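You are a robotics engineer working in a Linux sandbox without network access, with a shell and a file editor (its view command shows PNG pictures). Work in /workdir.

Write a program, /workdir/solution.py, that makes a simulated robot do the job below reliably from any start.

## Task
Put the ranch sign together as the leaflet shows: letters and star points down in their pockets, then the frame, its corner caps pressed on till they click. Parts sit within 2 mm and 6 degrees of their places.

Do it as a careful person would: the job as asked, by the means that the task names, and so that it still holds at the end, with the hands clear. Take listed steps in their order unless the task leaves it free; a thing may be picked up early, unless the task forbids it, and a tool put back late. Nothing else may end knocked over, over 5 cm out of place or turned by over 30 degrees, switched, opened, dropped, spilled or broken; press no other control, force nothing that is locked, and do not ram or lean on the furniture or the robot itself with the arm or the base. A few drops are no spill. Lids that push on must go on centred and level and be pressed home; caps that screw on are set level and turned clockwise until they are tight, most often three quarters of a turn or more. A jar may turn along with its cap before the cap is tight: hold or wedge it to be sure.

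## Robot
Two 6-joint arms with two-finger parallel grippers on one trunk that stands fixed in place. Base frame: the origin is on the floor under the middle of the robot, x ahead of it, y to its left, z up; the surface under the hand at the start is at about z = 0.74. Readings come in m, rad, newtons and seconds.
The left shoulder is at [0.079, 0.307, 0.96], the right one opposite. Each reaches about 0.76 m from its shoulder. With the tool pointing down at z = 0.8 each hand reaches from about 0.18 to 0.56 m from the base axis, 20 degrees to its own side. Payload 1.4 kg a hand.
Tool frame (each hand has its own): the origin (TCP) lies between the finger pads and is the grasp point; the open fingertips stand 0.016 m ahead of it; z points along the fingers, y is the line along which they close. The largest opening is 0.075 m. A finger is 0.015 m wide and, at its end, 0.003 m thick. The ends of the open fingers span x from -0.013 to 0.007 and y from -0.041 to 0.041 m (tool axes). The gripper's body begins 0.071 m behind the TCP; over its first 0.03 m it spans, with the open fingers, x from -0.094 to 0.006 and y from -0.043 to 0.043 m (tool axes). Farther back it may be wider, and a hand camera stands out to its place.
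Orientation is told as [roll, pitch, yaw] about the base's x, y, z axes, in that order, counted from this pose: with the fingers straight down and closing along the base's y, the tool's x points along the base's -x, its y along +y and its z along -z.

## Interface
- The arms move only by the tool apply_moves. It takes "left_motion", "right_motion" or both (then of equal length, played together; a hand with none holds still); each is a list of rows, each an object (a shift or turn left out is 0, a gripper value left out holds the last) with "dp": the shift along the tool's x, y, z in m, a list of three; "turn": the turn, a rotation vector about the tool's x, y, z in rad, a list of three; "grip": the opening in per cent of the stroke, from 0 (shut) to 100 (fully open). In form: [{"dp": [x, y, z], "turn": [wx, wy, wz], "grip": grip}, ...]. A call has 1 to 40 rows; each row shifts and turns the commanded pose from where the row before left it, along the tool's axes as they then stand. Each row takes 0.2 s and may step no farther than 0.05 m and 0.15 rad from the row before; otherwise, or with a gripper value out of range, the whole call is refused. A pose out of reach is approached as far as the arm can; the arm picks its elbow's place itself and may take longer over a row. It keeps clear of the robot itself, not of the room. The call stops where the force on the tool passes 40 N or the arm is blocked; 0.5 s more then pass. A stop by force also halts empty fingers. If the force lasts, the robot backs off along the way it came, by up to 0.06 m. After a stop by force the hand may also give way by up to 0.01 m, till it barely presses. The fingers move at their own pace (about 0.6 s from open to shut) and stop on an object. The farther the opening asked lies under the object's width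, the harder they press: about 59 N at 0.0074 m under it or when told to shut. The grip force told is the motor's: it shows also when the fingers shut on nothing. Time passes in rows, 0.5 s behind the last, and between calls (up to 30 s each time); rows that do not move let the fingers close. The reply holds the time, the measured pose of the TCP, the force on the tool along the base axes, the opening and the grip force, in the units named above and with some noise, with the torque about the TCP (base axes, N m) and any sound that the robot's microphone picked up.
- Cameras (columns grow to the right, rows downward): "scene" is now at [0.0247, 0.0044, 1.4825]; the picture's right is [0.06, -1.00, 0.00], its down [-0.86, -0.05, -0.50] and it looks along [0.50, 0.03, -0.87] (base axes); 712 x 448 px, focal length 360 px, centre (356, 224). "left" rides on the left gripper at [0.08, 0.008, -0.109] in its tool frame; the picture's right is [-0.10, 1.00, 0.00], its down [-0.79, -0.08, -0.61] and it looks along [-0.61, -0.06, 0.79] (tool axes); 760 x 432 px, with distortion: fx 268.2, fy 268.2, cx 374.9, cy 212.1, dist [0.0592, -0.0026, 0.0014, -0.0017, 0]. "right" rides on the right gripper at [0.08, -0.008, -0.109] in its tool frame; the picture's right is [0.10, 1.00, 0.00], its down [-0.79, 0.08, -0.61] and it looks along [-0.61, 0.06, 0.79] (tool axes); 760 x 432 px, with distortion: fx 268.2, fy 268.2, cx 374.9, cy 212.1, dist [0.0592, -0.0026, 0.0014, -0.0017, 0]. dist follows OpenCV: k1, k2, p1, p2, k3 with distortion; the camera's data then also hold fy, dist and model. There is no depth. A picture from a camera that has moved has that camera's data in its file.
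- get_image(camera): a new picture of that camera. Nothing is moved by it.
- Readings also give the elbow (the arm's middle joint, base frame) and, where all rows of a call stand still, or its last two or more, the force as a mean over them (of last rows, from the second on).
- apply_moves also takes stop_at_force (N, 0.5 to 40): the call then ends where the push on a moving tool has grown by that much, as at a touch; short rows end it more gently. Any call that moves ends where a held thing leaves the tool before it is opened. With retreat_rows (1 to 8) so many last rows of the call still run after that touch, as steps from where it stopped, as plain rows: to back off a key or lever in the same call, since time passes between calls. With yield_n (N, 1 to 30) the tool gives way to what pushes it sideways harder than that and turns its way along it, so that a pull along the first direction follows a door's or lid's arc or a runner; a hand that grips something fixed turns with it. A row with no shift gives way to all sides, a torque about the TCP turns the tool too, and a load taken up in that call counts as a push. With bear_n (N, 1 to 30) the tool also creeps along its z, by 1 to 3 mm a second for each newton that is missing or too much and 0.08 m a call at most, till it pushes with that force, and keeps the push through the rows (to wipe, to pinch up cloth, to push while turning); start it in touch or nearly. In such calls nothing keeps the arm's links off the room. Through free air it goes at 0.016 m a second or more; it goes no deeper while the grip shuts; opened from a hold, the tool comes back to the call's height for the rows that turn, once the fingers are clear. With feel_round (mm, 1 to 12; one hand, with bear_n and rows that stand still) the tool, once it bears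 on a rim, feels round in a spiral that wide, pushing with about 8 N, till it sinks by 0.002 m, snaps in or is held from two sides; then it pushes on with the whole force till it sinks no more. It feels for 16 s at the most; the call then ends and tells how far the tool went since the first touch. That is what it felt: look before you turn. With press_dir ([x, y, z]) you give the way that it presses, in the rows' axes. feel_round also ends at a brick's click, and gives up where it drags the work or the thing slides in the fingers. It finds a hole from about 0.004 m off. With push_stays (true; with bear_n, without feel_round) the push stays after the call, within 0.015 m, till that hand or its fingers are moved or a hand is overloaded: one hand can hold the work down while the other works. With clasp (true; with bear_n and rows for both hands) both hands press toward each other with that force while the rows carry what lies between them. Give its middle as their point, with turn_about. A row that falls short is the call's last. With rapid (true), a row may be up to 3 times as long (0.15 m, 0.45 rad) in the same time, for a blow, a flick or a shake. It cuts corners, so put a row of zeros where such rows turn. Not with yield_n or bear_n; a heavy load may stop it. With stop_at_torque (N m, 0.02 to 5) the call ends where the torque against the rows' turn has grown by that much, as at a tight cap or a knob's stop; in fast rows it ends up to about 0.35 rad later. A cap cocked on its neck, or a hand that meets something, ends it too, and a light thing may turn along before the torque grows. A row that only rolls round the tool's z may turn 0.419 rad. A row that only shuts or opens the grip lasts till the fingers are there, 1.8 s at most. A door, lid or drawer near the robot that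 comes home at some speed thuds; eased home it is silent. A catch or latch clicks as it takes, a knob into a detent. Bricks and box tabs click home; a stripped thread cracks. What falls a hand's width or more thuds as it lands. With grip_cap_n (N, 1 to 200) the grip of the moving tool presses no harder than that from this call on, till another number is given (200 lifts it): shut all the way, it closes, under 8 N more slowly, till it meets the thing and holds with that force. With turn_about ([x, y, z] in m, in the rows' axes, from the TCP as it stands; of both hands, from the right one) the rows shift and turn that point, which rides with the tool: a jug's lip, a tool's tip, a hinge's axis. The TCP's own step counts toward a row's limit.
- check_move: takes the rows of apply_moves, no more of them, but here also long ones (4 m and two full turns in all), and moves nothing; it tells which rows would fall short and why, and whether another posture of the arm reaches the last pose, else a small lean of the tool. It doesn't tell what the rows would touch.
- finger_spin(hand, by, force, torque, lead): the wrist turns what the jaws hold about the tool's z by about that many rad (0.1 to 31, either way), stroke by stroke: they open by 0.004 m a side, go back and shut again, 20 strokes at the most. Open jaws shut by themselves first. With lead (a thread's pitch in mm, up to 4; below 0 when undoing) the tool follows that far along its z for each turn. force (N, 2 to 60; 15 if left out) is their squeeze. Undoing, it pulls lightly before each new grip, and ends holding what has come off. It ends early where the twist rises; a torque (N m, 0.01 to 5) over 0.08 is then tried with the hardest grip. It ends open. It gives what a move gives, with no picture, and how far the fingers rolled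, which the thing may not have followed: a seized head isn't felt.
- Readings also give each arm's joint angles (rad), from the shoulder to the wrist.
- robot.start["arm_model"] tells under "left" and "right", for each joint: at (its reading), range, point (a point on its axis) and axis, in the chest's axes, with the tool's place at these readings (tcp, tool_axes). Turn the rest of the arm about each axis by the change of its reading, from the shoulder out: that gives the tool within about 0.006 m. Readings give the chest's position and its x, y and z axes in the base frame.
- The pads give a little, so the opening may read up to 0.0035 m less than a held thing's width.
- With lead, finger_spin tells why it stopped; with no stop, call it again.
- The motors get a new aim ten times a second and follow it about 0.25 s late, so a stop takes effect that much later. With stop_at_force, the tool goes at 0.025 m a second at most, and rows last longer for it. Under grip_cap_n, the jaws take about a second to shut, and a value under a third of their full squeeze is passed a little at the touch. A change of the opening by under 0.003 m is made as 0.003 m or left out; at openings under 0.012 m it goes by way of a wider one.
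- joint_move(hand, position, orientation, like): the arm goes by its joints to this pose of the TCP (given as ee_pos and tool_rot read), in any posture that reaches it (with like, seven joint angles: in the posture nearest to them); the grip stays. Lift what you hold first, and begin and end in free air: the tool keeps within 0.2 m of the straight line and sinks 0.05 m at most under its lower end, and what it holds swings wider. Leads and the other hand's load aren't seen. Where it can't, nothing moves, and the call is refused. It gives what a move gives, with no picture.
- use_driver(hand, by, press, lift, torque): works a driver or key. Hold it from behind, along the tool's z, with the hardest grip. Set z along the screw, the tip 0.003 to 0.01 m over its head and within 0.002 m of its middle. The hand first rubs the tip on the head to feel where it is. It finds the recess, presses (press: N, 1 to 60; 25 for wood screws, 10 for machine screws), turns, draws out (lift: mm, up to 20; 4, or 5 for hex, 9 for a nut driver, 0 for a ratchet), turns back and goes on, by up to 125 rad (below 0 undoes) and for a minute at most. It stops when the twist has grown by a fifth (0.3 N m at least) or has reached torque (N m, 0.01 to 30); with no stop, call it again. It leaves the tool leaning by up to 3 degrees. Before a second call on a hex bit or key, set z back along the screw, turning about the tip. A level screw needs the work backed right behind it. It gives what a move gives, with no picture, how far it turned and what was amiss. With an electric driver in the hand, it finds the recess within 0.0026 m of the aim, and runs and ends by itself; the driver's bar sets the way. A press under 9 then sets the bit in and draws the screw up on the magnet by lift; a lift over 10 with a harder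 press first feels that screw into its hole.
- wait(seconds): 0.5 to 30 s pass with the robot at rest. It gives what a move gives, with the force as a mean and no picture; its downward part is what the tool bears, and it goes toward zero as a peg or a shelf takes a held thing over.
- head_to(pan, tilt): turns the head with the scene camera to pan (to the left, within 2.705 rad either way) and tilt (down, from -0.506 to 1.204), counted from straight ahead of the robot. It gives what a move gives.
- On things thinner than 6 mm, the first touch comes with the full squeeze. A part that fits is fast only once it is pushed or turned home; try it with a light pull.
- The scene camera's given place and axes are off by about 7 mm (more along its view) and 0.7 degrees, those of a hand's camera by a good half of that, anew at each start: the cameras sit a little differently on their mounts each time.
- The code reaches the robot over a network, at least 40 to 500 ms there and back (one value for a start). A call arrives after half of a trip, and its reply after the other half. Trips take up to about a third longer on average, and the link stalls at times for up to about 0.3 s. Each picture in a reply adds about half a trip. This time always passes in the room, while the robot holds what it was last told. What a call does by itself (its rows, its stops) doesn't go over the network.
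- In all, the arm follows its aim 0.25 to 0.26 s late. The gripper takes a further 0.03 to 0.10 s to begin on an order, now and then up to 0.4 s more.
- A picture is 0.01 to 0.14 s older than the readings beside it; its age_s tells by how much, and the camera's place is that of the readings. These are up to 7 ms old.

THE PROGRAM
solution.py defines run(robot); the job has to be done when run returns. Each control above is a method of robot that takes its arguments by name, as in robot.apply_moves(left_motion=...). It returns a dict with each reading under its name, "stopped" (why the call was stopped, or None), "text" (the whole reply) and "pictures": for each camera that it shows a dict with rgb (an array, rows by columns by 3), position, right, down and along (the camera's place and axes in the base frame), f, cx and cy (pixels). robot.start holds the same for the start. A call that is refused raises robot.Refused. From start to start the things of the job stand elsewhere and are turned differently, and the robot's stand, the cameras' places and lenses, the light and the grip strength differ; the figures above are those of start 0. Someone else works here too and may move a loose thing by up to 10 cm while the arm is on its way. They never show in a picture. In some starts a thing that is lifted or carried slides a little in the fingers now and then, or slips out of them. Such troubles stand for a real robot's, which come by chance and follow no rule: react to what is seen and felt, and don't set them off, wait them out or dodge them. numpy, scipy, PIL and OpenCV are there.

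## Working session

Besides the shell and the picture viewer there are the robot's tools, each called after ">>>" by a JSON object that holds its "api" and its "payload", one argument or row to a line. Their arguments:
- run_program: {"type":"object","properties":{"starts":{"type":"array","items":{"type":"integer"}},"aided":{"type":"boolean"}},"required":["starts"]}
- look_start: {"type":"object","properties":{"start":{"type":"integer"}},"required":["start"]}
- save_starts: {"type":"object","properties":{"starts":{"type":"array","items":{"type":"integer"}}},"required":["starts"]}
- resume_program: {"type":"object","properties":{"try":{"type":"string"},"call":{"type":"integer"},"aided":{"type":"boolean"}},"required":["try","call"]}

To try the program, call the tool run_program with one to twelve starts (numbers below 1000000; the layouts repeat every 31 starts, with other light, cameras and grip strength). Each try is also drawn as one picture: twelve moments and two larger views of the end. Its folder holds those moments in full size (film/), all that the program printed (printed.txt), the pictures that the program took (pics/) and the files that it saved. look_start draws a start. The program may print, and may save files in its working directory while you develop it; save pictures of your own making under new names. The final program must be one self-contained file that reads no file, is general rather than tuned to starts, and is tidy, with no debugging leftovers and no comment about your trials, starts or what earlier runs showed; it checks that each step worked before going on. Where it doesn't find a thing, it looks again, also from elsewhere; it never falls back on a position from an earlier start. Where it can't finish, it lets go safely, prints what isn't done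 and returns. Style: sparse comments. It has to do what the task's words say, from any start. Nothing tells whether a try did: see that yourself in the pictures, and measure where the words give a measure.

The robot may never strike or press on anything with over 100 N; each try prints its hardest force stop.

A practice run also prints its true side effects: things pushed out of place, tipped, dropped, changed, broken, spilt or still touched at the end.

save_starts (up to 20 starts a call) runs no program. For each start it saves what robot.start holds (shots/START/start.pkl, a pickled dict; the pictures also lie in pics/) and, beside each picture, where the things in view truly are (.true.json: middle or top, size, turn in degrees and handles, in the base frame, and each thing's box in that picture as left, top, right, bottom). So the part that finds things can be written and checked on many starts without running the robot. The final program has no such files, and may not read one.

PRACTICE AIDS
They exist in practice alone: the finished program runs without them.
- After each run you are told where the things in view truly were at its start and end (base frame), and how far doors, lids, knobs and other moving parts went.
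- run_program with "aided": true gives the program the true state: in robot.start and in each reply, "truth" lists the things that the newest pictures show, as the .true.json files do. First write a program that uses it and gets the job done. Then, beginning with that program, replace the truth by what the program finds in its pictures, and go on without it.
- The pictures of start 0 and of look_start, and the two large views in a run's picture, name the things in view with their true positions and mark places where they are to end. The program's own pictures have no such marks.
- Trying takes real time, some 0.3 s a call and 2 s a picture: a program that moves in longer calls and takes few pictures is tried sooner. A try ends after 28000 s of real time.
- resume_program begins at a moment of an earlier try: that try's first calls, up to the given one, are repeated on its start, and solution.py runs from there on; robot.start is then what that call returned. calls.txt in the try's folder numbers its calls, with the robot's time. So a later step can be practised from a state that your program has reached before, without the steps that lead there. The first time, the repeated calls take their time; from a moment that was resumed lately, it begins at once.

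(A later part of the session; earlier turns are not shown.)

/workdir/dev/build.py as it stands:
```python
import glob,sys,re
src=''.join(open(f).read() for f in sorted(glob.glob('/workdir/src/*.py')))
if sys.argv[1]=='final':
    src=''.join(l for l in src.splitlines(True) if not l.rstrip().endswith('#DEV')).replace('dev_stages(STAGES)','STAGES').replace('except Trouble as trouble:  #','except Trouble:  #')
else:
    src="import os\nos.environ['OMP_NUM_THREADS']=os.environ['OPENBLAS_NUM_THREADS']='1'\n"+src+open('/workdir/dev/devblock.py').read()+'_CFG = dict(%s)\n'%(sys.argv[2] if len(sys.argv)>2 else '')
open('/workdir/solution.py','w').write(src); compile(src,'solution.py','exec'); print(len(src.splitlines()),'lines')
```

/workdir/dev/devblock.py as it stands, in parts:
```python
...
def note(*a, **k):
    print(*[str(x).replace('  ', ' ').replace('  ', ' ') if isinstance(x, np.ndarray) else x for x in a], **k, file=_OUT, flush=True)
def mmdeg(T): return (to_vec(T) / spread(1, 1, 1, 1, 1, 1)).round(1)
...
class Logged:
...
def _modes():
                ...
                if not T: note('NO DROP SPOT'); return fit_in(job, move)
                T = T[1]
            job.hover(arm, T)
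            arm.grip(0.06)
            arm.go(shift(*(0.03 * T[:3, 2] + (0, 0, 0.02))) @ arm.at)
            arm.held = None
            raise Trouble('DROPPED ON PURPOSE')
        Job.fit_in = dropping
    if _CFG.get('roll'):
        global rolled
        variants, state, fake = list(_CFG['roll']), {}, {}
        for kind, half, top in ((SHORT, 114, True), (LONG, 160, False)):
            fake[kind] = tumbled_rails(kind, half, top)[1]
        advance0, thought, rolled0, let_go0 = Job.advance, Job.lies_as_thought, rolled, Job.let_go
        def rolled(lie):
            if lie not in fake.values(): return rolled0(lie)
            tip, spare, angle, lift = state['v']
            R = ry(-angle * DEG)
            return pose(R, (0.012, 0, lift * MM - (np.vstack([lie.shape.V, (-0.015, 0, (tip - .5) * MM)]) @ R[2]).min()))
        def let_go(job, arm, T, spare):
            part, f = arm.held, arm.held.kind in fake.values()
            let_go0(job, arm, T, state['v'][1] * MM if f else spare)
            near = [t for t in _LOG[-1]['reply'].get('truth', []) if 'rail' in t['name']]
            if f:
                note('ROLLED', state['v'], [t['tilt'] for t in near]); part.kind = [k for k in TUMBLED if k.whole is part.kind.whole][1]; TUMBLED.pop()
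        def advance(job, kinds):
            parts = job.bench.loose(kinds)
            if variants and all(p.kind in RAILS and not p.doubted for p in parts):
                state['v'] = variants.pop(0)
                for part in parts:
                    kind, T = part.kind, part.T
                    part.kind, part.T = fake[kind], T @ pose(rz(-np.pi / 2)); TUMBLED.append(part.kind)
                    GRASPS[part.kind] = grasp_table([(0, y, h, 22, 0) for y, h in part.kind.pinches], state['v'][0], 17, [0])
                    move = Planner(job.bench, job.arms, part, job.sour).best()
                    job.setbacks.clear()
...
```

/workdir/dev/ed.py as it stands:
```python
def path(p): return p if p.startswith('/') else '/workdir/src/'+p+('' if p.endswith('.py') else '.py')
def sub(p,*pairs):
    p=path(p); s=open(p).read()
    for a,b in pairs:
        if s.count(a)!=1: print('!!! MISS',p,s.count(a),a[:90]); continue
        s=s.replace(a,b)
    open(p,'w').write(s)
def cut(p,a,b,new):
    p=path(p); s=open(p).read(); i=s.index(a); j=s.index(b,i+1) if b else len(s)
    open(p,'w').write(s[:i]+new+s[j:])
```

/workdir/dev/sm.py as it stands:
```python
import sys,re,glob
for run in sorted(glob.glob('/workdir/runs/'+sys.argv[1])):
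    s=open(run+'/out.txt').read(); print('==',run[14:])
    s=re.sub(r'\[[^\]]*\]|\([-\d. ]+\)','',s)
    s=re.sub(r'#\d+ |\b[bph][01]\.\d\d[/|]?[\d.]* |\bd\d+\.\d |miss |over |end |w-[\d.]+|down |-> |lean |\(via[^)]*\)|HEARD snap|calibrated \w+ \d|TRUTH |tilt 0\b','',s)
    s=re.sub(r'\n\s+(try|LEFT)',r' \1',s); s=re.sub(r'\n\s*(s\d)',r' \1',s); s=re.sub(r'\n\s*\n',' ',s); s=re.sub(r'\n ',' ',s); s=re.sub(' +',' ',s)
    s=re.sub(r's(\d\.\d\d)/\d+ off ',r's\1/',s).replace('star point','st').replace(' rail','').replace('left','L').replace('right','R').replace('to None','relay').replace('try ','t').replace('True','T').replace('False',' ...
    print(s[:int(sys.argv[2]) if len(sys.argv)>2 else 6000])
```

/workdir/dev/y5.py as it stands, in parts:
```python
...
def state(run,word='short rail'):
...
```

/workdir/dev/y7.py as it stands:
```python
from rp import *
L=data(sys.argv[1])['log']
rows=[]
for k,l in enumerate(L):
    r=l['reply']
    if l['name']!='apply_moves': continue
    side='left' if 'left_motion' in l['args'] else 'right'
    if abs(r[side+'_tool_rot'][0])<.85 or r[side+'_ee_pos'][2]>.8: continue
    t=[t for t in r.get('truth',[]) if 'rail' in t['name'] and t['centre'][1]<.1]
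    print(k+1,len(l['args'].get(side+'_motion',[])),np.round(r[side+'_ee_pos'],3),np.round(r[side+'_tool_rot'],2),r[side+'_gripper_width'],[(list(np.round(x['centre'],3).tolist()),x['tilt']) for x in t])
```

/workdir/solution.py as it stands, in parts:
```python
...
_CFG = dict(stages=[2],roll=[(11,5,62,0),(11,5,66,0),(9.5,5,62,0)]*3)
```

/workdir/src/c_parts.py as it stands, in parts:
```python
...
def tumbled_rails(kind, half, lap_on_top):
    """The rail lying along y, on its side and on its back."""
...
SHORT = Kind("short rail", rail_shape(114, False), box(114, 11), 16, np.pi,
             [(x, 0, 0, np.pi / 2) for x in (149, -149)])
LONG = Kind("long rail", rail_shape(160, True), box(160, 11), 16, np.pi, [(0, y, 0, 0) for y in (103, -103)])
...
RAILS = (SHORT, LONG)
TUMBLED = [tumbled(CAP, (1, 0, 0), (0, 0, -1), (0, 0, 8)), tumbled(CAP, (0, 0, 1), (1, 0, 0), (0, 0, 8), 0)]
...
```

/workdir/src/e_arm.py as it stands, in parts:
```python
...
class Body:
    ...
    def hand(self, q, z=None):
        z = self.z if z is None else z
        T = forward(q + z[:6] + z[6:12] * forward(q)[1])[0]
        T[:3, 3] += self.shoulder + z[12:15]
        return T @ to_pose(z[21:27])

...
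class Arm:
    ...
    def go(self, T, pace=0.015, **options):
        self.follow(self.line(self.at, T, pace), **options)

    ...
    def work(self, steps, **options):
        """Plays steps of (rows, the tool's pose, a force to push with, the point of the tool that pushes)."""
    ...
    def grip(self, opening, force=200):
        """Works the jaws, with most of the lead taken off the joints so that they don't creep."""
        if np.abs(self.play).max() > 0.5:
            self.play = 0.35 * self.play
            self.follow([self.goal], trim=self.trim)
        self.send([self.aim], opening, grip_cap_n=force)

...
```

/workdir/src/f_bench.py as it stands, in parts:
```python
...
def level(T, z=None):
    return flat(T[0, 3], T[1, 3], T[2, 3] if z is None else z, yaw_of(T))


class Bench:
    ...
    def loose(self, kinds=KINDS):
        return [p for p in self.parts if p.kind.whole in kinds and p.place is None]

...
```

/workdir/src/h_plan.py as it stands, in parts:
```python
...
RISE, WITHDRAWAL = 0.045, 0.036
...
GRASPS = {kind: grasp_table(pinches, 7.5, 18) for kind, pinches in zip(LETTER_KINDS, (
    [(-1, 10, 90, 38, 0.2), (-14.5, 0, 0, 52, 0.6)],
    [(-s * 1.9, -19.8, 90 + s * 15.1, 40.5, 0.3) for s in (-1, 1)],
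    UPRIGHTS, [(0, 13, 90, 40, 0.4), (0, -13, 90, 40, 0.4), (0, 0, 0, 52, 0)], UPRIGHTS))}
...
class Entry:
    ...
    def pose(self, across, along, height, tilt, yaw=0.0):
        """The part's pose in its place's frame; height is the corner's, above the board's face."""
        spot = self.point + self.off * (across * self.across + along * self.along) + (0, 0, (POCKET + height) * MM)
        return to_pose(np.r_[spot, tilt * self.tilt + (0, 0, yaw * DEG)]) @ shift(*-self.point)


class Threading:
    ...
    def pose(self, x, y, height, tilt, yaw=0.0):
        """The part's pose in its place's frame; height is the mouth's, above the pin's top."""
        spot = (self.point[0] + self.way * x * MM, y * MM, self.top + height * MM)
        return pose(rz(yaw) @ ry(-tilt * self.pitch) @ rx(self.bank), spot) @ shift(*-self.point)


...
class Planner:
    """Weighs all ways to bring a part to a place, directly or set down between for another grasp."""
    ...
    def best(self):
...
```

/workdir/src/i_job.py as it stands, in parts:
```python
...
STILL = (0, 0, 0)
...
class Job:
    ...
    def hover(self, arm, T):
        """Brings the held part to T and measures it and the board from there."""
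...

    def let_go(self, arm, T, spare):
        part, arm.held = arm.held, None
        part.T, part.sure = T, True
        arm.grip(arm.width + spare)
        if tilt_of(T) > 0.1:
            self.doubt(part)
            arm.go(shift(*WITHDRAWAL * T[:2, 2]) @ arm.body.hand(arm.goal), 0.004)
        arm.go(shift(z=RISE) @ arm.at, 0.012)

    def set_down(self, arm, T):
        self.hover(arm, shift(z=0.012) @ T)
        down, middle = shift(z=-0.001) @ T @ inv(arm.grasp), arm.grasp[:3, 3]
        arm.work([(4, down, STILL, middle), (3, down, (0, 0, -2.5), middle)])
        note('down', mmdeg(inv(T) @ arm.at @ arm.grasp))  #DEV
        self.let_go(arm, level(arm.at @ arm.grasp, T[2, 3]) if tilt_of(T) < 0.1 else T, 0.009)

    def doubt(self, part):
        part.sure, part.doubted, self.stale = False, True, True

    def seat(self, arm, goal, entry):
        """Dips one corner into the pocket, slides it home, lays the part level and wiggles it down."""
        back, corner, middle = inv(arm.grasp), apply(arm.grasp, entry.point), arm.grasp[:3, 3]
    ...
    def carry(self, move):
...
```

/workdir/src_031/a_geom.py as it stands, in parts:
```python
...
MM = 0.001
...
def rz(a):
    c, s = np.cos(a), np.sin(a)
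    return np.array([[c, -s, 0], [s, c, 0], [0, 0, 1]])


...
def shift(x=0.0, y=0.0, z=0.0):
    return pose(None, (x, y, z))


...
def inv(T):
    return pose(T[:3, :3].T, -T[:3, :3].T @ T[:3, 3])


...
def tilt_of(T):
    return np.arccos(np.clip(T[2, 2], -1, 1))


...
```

```bash
cd /workdir/dev; cat > e42.py <<'E'
from ed import *
sub('/workdir/dev/devblock.py',
("(0.012, 0, lift * MM - (np","(0.012, 0, - (np"),
("""            let_go0(job, arm, T, state['v'][1] * MM if f else spare)
""","""            if f and state['v'][3]:
                arm.held, part.T = None, T
                job.doubt(part)
                A, tip, down = arm.body.hand(arm.goal), arm.grasp[:3, 3], (0, 0, -state['v'][3])
                arm.work([(3, A, down, tip), (10, shift(*WITHDRAWAL * T[:2, 2]) @ A, down, tip)], opening=arm.width + state['v'][1] * MM)
                arm.go(shift(z=RISE) @ arm.at, 0.012)
            else: let_go0(job, arm, T, state['v'][1] * MM if f else spare)
"""))
E
PYTHONPATH=. python e42.py; python build.py dev "stages=[2],roll=[(5.5,3.5,62,0),(5.5,3.5,62,2.5),(9.5,3.5,62,2.5),(5.5,9,62,2.5),(9.5,9,66,2.5)]*2"
```

```text
2364 lines
```

>>> {"api": "resume_program", "payload": {
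  "try": "035_start211",
  "call": 255,
  "aided": true
}}

```text
start 211: the program ran to its end; ended at 1128 s after 310 calls; force stops 0; side effects: none; picture: runs/039_start211/film.png
truly, at the start (base frame, m): wooden r letter middle [0.484, -0.343, 0.749], turned -73.0 degrees; wooden a letter middle [0.689, -0.205, 0.749], turned -137.0 degrees; wooden n letter middle [0.248, 0.08, 0.749], turned -161.0 degrees; wooden c letter middle [0.357, -0.118, 0.749], turned -33.0 degrees; wooden h letter middle [0.312, -0.269, 0.749], turned 121.0 degrees; star point middle [0.474, -0.089, 0.751], turned -57.0 degrees; star point middle [0.524, -0.172, 0.751], turned -65.0 degrees; star point middle [0.351, -0.382, 0.751], turned -30.0 degrees; star point middle [0.694, -0.343, 0.751], turned 90.0 degrees; star point middle [0.416, -0.221, 0.751], turned 36.0 degrees; short frame rail middle [0.478, 0.408, 0.748], turned 173.0 degrees; long frame rail middle [0.417, 0.492, 0.748], turned -7.0 degrees; short frame rail middle [0.422, 0.666, 0.748], turned -24.0 degrees; long frame rail middle [0.508, 0.555, 0.748], turned 1.0 degrees; corner cap middle [0.588, 0.204, 0.748], turned -62.0 degrees; corner cap middle [0.23, -0.103, 0.748], turned 23.0 degrees
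truly, at the end (base frame, m): wooden r letter middle [0.381, 0.253, 0.762], turned -90.0 degrees; wooden a letter middle [0.381, 0.202, 0.762], turned -90.0 degrees; wooden n letter middle [0.381, 0.151, 0.762], turned -89.0 degrees; wooden c letter middle [0.38, 0.1, 0.762], turned -90.0 degrees; wooden h letter middle [0.38, 0.049, 0.762], turned 90.0 degrees; star point middle [0.493, 0.151, 0.764], turned -90.0 degrees; star point middle [0.473, 0.124, 0.764], turned -162.0 degrees; star point middle [0.441, 0.168, 0.764], turned 55.0 degrees; star point middle [0.441, 0.134, 0.764], turned 126.0 degrees; star point middle [0.473, 0.179, 0.764], turned -19.0 degrees; short frame rail middle [0.453, -0.147, 0.748], turned -141.0 degrees; long frame rail middle [0.417, 0.492, 0.748], turned -7.0 degrees; short frame rail middle [0.422, 0.666, 0.748], turned -24.0 degrees; long frame rail middle [0.508, 0.555, 0.748], turned 1.0 degrees; corner cap middle [0.588, 0.204, 0.748], turned -62.0 degrees; corner cap middle [0.23, -0.103, 0.748], turned 23.0 degrees
Not done. Still to be placed: R x1, A x1, N x1, C x1, H x1, star point x5, short rail x2, long rail x2, cap x4
```

```bash
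cd /workdir/dev; grep -o "ROLLED.*\|TROUBLE.*" ../runs/039*/out.txt; python y7.py 039_start211 | head -24
```

```text
ROLLED (5.5, 3.5, 62, 0) [0, 0, 0, 0]
ROLLED (5.5, 3.5, 62, 2.5) [0, 0, 0, 0]
ROLLED (9.5, 3.5, 62, 2.5) [90, 0, 0, 0]
ROLLED (5.5, 9, 62, 2.5) [90, 0, 0, 0]
ROLLED (9.5, 9, 66, 2.5) [90, 0, 0, 0]
ROLLED (5.5, 3.5, 62, 0) [0, 0, 0, 0]
ROLLED (5.5, 3.5, 62, 2.5) [0, 0, 0, 0]
ROLLED (9.5, 3.5, 62, 2.5) [90, 0, 0, 0]
ROLLED (5.5, 9, 62, 2.5) [90, 0, 0, 0]
21 27 [ 0.387 -0.191  0.79 ] [-1.15 -0.03  0.68] 0.0212 [([0.459, -0.147, 0.761], 61)]
23 8 [ 0.387 -0.195  0.782] [-1.17 -0.01  0.69] 0.0212 [([0.461, -0.15, 0.753], 62)]
24 2 [ 0.389 -0.194  0.784] [-1.18 -0.01  0.69] 0.0212 [([0.461, -0.15, 0.753], 62)]
25 1 [ 0.39  -0.195  0.788] [-1.19 -0.01  0.69] 0.0242 [([0.468, -0.158, 0.748], 0)]
26 11 [ 0.368 -0.172  0.785] [-1.19 -0.02  0.69] 0.0242 [([0.468, -0.158, 0.748], 0)]
50 21 [ 0.348 -0.08   0.768] [1.08 0.03 0.02] 0.0213 [([0.414, -0.068, 0.762], 61)]
52 8 [ 0.348 -0.078  0.759] [1.09 0.02 0.01] 0.0213 [([0.416, -0.068, 0.754], 62)]
53 14 [ 0.346 -0.106  0.761] [1.1  0.03 0.01] 0.025 [([0.416, -0.058, 0.748], 0)]
70 19 [ 0.35  -0.086  0.771] [1.08 0.02 0.01] 0.021 [([0.413, -0.068, 0.762], 61)]
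72 8 [ 0.353 -0.083  0.762] [1.09 0.01 0.01] 0.021 [([0.418, -0.067, 0.753], 61)]
73 14 [ 0.348 -0.112  0.761] [1.1  0.02 0.01] 0.0248 [([0.417, -0.075, 0.751], 90)]
92 20 [ 0.397 -0.19   0.766] [-1.05  0.1   0.71] 0.015 [([0.452, -0.153, 0.757], 29)]
94 8 [ 0.401 -0.188  0.759] [-1.07  0.07  0.7 ] 0.015 [([0.457, -0.151, 0.752], 28)]
95 2 [ 0.402 -0.189  0.759] [-1.07  0.07  0.7 ] 0.015 [([0.457, -0.151, 0.752], 28)]
96 1 [ 0.402 -0.19   0.761] [-1.08  0.08  0.71] 0.0238 [([0.457, -0.15, 0.752], 24)]
97 11 [ 0.382 -0.168  0.762] [-1.09  0.08  0.7 ] 0.0239 [([0.453, -0.146, 0.748], 0)]
112 21 [ 0.349 -0.081  0.768] [1.08 0.02 0.02] 0.0212 [([0.414, -0.067, 0.761], 61)]
114 8 [ 0.35  -0.078  0.759] [1.08 0.02 0.01] 0.0212 [([0.417, -0.067, 0.753], 61)]
115 14 [ 0.348 -0.106  0.764] [1.1  0.03 0.01] 0.0299 [([0.417, -0.075, 0.751], 90)]
133 20 [ 0.398 -0.189  0.767] [-1.04  0.09  0.71] 0.015 [([0.453, -0.153, 0.758], 29)]
135 8 [ 0.401 -0.188  0.759] [-1.07  0.08  0.7 ] 0.015 [([0.457, -0.152, 0.752], 28)]
136 2 [ 0.401 -0.188  0.759] [-1.07  0.08  0.7 ] 0.015 [([0.457, -0.152, 0.752], 28)]
137 1 [ 0.402 -0.189  0.761] [-1.08  0.08  0.71] 0.0239 [([0.456, -0.151, 0.752], 24)]
138 11 [ 0.381 -0.167  0.762] [-1.09  0.08  0.71] 0.0239 [([0.454, -0.148, 0.748], 0)]
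```

```bash
cd /workdir/dev; cat > e43.py <<'E'
from ed import *
cut('i_job','    def let_go(self, arm, T, spare):','    def doubt(self, part):','''    def let_go(self, arm, T, spare):
        part, arm.held = arm.held, None
        part.T, part.sure = T, True
        arm.grip(arm.width + spare)
        arm.go(shift(z=RISE) @ arm.at, 0.012)

    def set_down(self, arm, T):
        """Sets the held part on the table. From under a tilted one the finger is drawn away, so that it falls over."""
        self.hover(arm, shift(z=0.012) @ T)
        down, middle, push = shift(z=-0.001) @ T @ inv(arm.grasp), arm.grasp[:3, 3], (0, 0, -2.5)
        arm.work([(4, down, STILL, middle), (3, down, push, middle)])
        note('down', mmdeg(inv(T) @ arm.at @ arm.grasp))  #DEV
        if tilt_of(T) < 0.1:
            return self.let_go(arm, level(arm.at @ arm.grasp, T[2, 3]), 0.009)
        part, arm.held, away = arm.held, None, shift(*WITHDRAWAL * T[:2, 2]) @ down
        part.T = T
        self.doubt(part)
        arm.work([(3, down, push, middle), (10, away, push, middle)], opening=arm.width + 0.009)
        arm.go(shift(z=RISE) @ arm.at, 0.012)

''')
cut('/workdir/dev/devblock.py',"    if _CFG.get('roll'):",None,'''    if _CFG.get('roll'):
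        left, fake = [_CFG['roll']], {k: tumbled_rails(k, half, top)[1] for k, half, top in ((SHORT, 114, True), (LONG, 160, False))}
        advance0, thought = Job.advance, Job.lies_as_thought
        def advance(job, kinds):
            parts = job.bench.loose(kinds)
            if left[0] and all(p.kind in RAILS and not p.doubted for p in parts):
                left[0] -= 1
                for part in parts:
                    kind, T = part.kind, part.T
                    part.kind, part.T = fake[kind], T @ pose(rz(-np.pi / 2)); TUMBLED.append(part.kind)
                    GRASPS[part.kind] = GRASPS[[k for k in TUMBLED if k.whole is kind][1]]
                    move = Planner(job.bench, job.arms, part, job.sour).best()
                    if move:
                        job.carry(move); note('ROLLED'); part.kind = [k for k in TUMBLED if k.whole is kind][1]; TUMBLED.pop(); return
                    part.kind, part.T = kind, T; TUMBLED.pop()
            job.setbacks.clear(); advance0(job, kinds)
        Job.advance = advance
        Job.lies_as_thought = lambda job, move: move.part.kind in fake.values() or thought(job, move)
''')
E
PYTHONPATH=. python e43.py; python build.py dev "stages=[2,3,4],roll=4,drop=[('cap',60,0.03),('cap','place',0.05),('cap',50,0.04),('cap',-28,0.05),('cap','place',0.04),('cap',60,0.035),('lon','place',0.04),('sho','place',0.04)]"
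```

```text
2347 lines
```

>>> {"api": "resume_program", "payload": {
  "try": "035_start211",
  "call": 255,
  "aided": true
}}

```text
start 211: the program ran to its end; ended at 926 s after 215 calls; force stops 0; side effects: ranch short0 is still touched; picture: runs/040_start211/film.png
truly, at the start (base frame, m): wooden r letter middle [0.484, -0.343, 0.749], turned -73.0 degrees; wooden a letter middle [0.689, -0.205, 0.749], turned -137.0 degrees; wooden n letter middle [0.248, 0.08, 0.749], turned -161.0 degrees; wooden c letter middle [0.357, -0.118, 0.749], turned -33.0 degrees; wooden h letter middle [0.312, -0.269, 0.749], turned 121.0 degrees; star point middle [0.474, -0.089, 0.751], turned -57.0 degrees; star point middle [0.524, -0.172, 0.751], turned -65.0 degrees; star point middle [0.351, -0.382, 0.751], turned -30.0 degrees; star point middle [0.694, -0.343, 0.751], turned 90.0 degrees; star point middle [0.416, -0.221, 0.751], turned 36.0 degrees; short frame rail middle [0.478, 0.408, 0.748], turned 173.0 degrees; long frame rail middle [0.417, 0.492, 0.748], turned -7.0 degrees; short frame rail middle [0.422, 0.666, 0.748], turned -24.0 degrees; long frame rail middle [0.508, 0.555, 0.748], turned 1.0 degrees; corner cap middle [0.588, 0.204, 0.748], turned -62.0 degrees; corner cap middle [0.23, -0.103, 0.748], turned 23.0 degrees
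truly, at the end (base frame, m): wooden r letter middle [0.381, 0.253, 0.762], turned -90.0 degrees; wooden a letter middle [0.381, 0.202, 0.762], turned -90.0 degrees; wooden n letter middle [0.381, 0.151, 0.762], turned -89.0 degrees; wooden c letter middle [0.38, 0.1, 0.762], turned -90.0 degrees; wooden h letter middle [0.38, 0.049, 0.762], turned 90.0 degrees; star point middle [0.493, 0.151, 0.764], turned -90.0 degrees; star point middle [0.473, 0.124, 0.764], turned -162.0 degrees; star point middle [0.441, 0.168, 0.764], turned 55.0 degrees; star point middle [0.441, 0.134, 0.764], turned 126.0 degrees; star point middle [0.473, 0.179, 0.764], turned -19.0 degrees; short frame rail middle [0.456, -0.151, 0.748], turned -140.0 degrees; long frame rail middle [0.417, 0.492, 0.748], turned -7.0 degrees; short frame rail middle [0.422, 0.666, 0.748], turned -24.0 degrees; long frame rail middle [0.508, 0.555, 0.748], turned 1.0 degrees; corner cap middle [0.588, 0.204, 0.748], turned -62.0 degrees; corner cap middle [0.23, -0.103, 0.748], turned 23.0 degrees
CRASH
```

```bash
cd /workdir/dev; python sm.py '040_*' 7000 | sed 's/s0\.[0-9]*\/[0-9]* rise [-0-9.]* //g; s/inspected \(short\|long\) 1 1//g' | grep -v ^look | cut -c1-200
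```

```text
== 040_start211
517 short L 0 relay ROLLED
565 EXAMINE short 
r 0.36 5 is 7 z0.751 tilt 90
583 short R 0 relay r 0.23 4 look 16 3 T 
614 EXAMINE short r is 0 z0.748 
621 short R 0 relay ROLLED
659 EXAMINE short r 0.58 15 is 7 z0.751 tilt 90
666 short R 0 relay r 0.25 6 look 16 3 T 
706 EXAMINE short r is 0 z0.748 
711 short R 0 relay ROLLED
742 EXAMINE short r 0.60 15 is 7 z0.751 tilt 90
749 short R 0 relay r 0.32 6 look 16 3 T 
789 EXAMINE short r is 0 z0.748 
793 short R 0 relay ROLLED
824 EXAMINE short r 0.46 14 is 7 z0.751 tilt 90
831 short L 0 relay r 0.24 3 (resync )
867 EXAMINE short r 0.61 45 is 7 z0.751 tilt 90
872 short R 0 relay r 0.29 5 look 16 3 T 
906 EXAMINE short r is 0 z0.748 
910 short R 0 to 0 r 
Traceback (most recent call last): File "solution.py", line 2280, in run try: _run(Logged(robot)) ~~~~^^^^^^^^^^^^^^^ File "solution.py", line 2235, in run Job(robot).run() ~~~~~~~~~~~~~~^^ File "solu
TypeError: 'int' object is not subscriptable real 501 cpu 27 clock 926.4
```

```bash
cd /workdir/dev; cat devblock.py; cat build.py; wc -l ../src/*.py
```

```text
# ================================================================ DEV ONLY
import os, sys, pickle, time, traceback
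np.set_printoptions(suppress=True, precision=3, linewidth=200)
_OUT, _LOG, _SIGHTS, _STATE = None, [], [], {}
def note(*a, **k):
    print(*[str(x).replace('  ', ' ').replace('  ', ' ') if isinstance(x, np.ndarray) else x for x in a], **k, file=_OUT, flush=True)
def mmdeg(T): return (to_vec(T) / spread(1, 1, 1, 1, 1, 1)).round(1)
def mishap():
    e = sys.exc_info()[1]
    return (str(e)[:110],) if isinstance(e, Trouble) else (traceback.format_exc(),)
_RESTS = []
def keep_rest(a, n): _RESTS.append((a.side, n, a.goal.copy(), a.play.copy(), a.load.copy(), np.array([np.zeros(6) + t for t in a.trim]), a.body.q.copy(), bool(a.held), len(_LOG)))
def dev_stages(S): return [S[k] for k in _CFG.get('stages', range(5))]
def keep_sight(s):
    b, a = s.bench, s.arm
    _SIGHTS.append(dict(n=len(_LOG), side=a.side, z=a.body.z.copy(), P=a.body.P.copy(), q=a.body.q.copy(), spot=a.body.spot, width=a.width,
                        grasp=a.grasp, taken=a.taken, held=b.parts.index(a.held) if a.held in b.parts else None, board=b.board,
                        parts=[((KINDS + TUMBLED).index(p.kind), p.T, p.place) for p in b.parts], by=sys._getframe(2).f_code.co_name))
    note('#%d' % len(_LOG), end=' ')
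_NAMES = {'wooden %s letter' % k.name.lower(): k for k in LETTER_KINDS}
_NAMES.update({'star point': STAR, 'short frame rail': SHORT, 'long frame rail': LONG, 'corner cap': CAP})
def truth_of(part, goal):
    T = [t for t in _LOG[-1]['reply'].get('truth', []) if _NAMES.get(t['name']) is part.kind.whole]
    if not T: return ''
    t = min(T, key=lambda t: norm(t['centre'] - goal[:3, 3]))
    return 'TRUTH z%.3f tilt %s' % (t['centre'][2], t['tilt']) if norm(t['centre'] - goal[:3, 3]) < .04 else ''
class Logged:
    def __init__(s, robot): s.robot, s.start, s.Refused = robot, robot.start, robot.Refused
    def __getattr__(s, name):
        def f(**k):
            r = getattr(s.robot, name)(**k); c = dict(r)
            if c.get('pictures'): c['pictures'] = {n: {a: b for a, b in p.items() if a != 'rgb'} for n, p in c['pictures'].items()}
            _LOG.append(dict(name=name, args=k, reply=c))
            if r.get('stopped'): note('STOP', r['stopped'][:150])
            if r.get('heard'): note('HEARD', r['heard'], end=' ')
            return r
        return f
_run = run
def run(robot):
    global _OUT
    _OUT, t0 = open('out.txt', 'w'), time.time()
    _modes()
    try: _run(Logged(robot))
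    except Exception: traceback.print_exc(file=_OUT); print('CRASH')
    finally:
        note('\nreal', round(time.time() - t0), 'cpu', round(time.process_time()), 'clock', max(l['reply'].get('clock', 0) for l in _LOG))
        pickle.dump(dict(log=_LOG, sights=_SIGHTS, rests=_RESTS), open('log.pkl', 'wb'))
def _modes():
    if _CFG.get('until'):
        advance = Job.advance
        def limited(job, kinds):
            if job.link.now['clock'] > _CFG['until']: raise KeyError('time is up')
            advance(job, kinds)
        Job.advance = limited
    if _CFG.get('far') or _CFG.get('only'):
        ignored, loose, look = [], Bench.loose, Job.look
        def far_look(job):
            first = job.bench is None
            look(job)
            if first and _CFG.get('only'):
                for p in job.bench.parts:
                    if min(norm(p.T[:2, 3] - xy) for xy in _CFG['only']) > .03: ignored.append(Part(p.kind, p.T))
                    else: p.doubted = True
            elif first:
                ignored.extend(Part(p.kind, p.T) for p in job.bench.parts if p.score < .68 or
                               min(norm((p.T[:3, 3] - a.body.shoulder)[:2]) for a in job.arms) < .63 or Planner(job.bench, job.arms, p, job.sour).best())
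        Job.look = far_look
        Bench.loose = lambda b, kinds=KINDS: [p for p in loose(b, kinds) if kinds is KINDS or not any(alike(p, q) for q in ignored)]
        Bench.lacking = lambda b, kinds: [p.kind for p in b.loose(kinds)]
    if _CFG.get('drop'):
        fit_in, left = Job.fit_in, list(_CFG['drop'])
        def dropping(job, move):
            arm, part = move.arm, move.part
            todo = [d for d in left if d[0] == part.kind.name[:3]]
            if not todo: return fit_in(job, move)
            left.remove(todo[0])
            _, how, height = todo[0]
            if how == 'place':
                T = shift(z=height) @ move.end @ to_pose([0.004, 0.01, 0, 0.2, 0.3, 0.2])
            else:
                planner = Planner(job.bench, job.arms, part, job.sour)
                A = shift(z=height) @ pose(rx(how * DEG) if part.kind in RAILS else ry(how * DEG))
                T = planner.refuge(np.where([hold == (arm, move.grasp) for hold in planner.holds], 0, np.inf), A)
                if not T: note('NO DROP SPOT'); return fit_in(job, move)
                T = T[1]
            job.hover(arm, T)
            arm.grip(0.06)
            arm.go(shift(*(0.03 * T[:3, 2] + (0, 0, 0.02))) @ arm.at)
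            arm.held = None
            raise Trouble('DROPPED ON PURPOSE')
        Job.fit_in = dropping
    if _CFG.get('roll'):
        left, fake = [_CFG['roll']], {k: tumbled_rails(k, half, top)[1] for k, half, top in ((SHORT, 114, True), (LONG, 160, False))}
        advance0, thought = Job.advance, Job.lies_as_thought
        def advance(job, kinds):
            parts = job.bench.loose(kinds)
            if left[0] and all(p.kind in RAILS and not p.doubted for p in parts):
                left[0] -= 1
                for part in parts:
                    kind, T = part.kind, part.T
                    part.kind, part.T = fake[kind], T @ pose(rz(-np.pi / 2)); TUMBLED.append(part.kind)
                    GRASPS[part.kind] = GRASPS[[k for k in TUMBLED if k.whole is kind][1]]
                    move = Planner(job.bench, job.arms, part, job.sour).best()
                    if move:
                        job.carry(move); note('ROLLED'); part.kind = [k for k in TUMBLED if k.whole is kind][1]; TUMBLED.pop(); return
                    part.kind, part.T = kind, T; TUMBLED.pop()
            job.setbacks.clear(); advance0(job, kinds)
        Job.advance = advance
        Job.lies_as_thought = lambda job, move: move.part.kind in fake.values() or thought(job, move)
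import glob,sys,re
src=''.join(open(f).read() for f in sorted(glob.glob('/workdir/src/*.py')))
if sys.argv[1]=='final':
    src=''.join(l for l in src.splitlines(True) if not l.rstrip().endswith('#DEV')).replace('dev_stages(STAGES)','STAGES').replace('except Trouble as trouble:  #','except Trouble:  #')
else:
    src="import os\nos.environ['OMP_NUM_THREADS']=os.environ['OPENBLAS_NUM_THREADS']='1'\n"+src+open('/workdir/dev/devblock.py').read()+'_CFG = dict(%s)\n'%(sys.argv[2] if len(sys.argv)>2 else '')
open('/workdir/solution.py','w').write(src); compile(src,'solution.py','exec'); print(len(src.splitlines()),'lines')
    98 ../src/a_geom.py
    72 ../src/b_mesh.py
   156 ../src/c_parts.py
   226 ../src/d_view.py
   331 ../src/e_arm.py
   274 ../src/f_bench.py
   225 ../src/g_survey.py
   388 ../src/h_plan.py
   463 ../src/i_job.py
  2233 total
```

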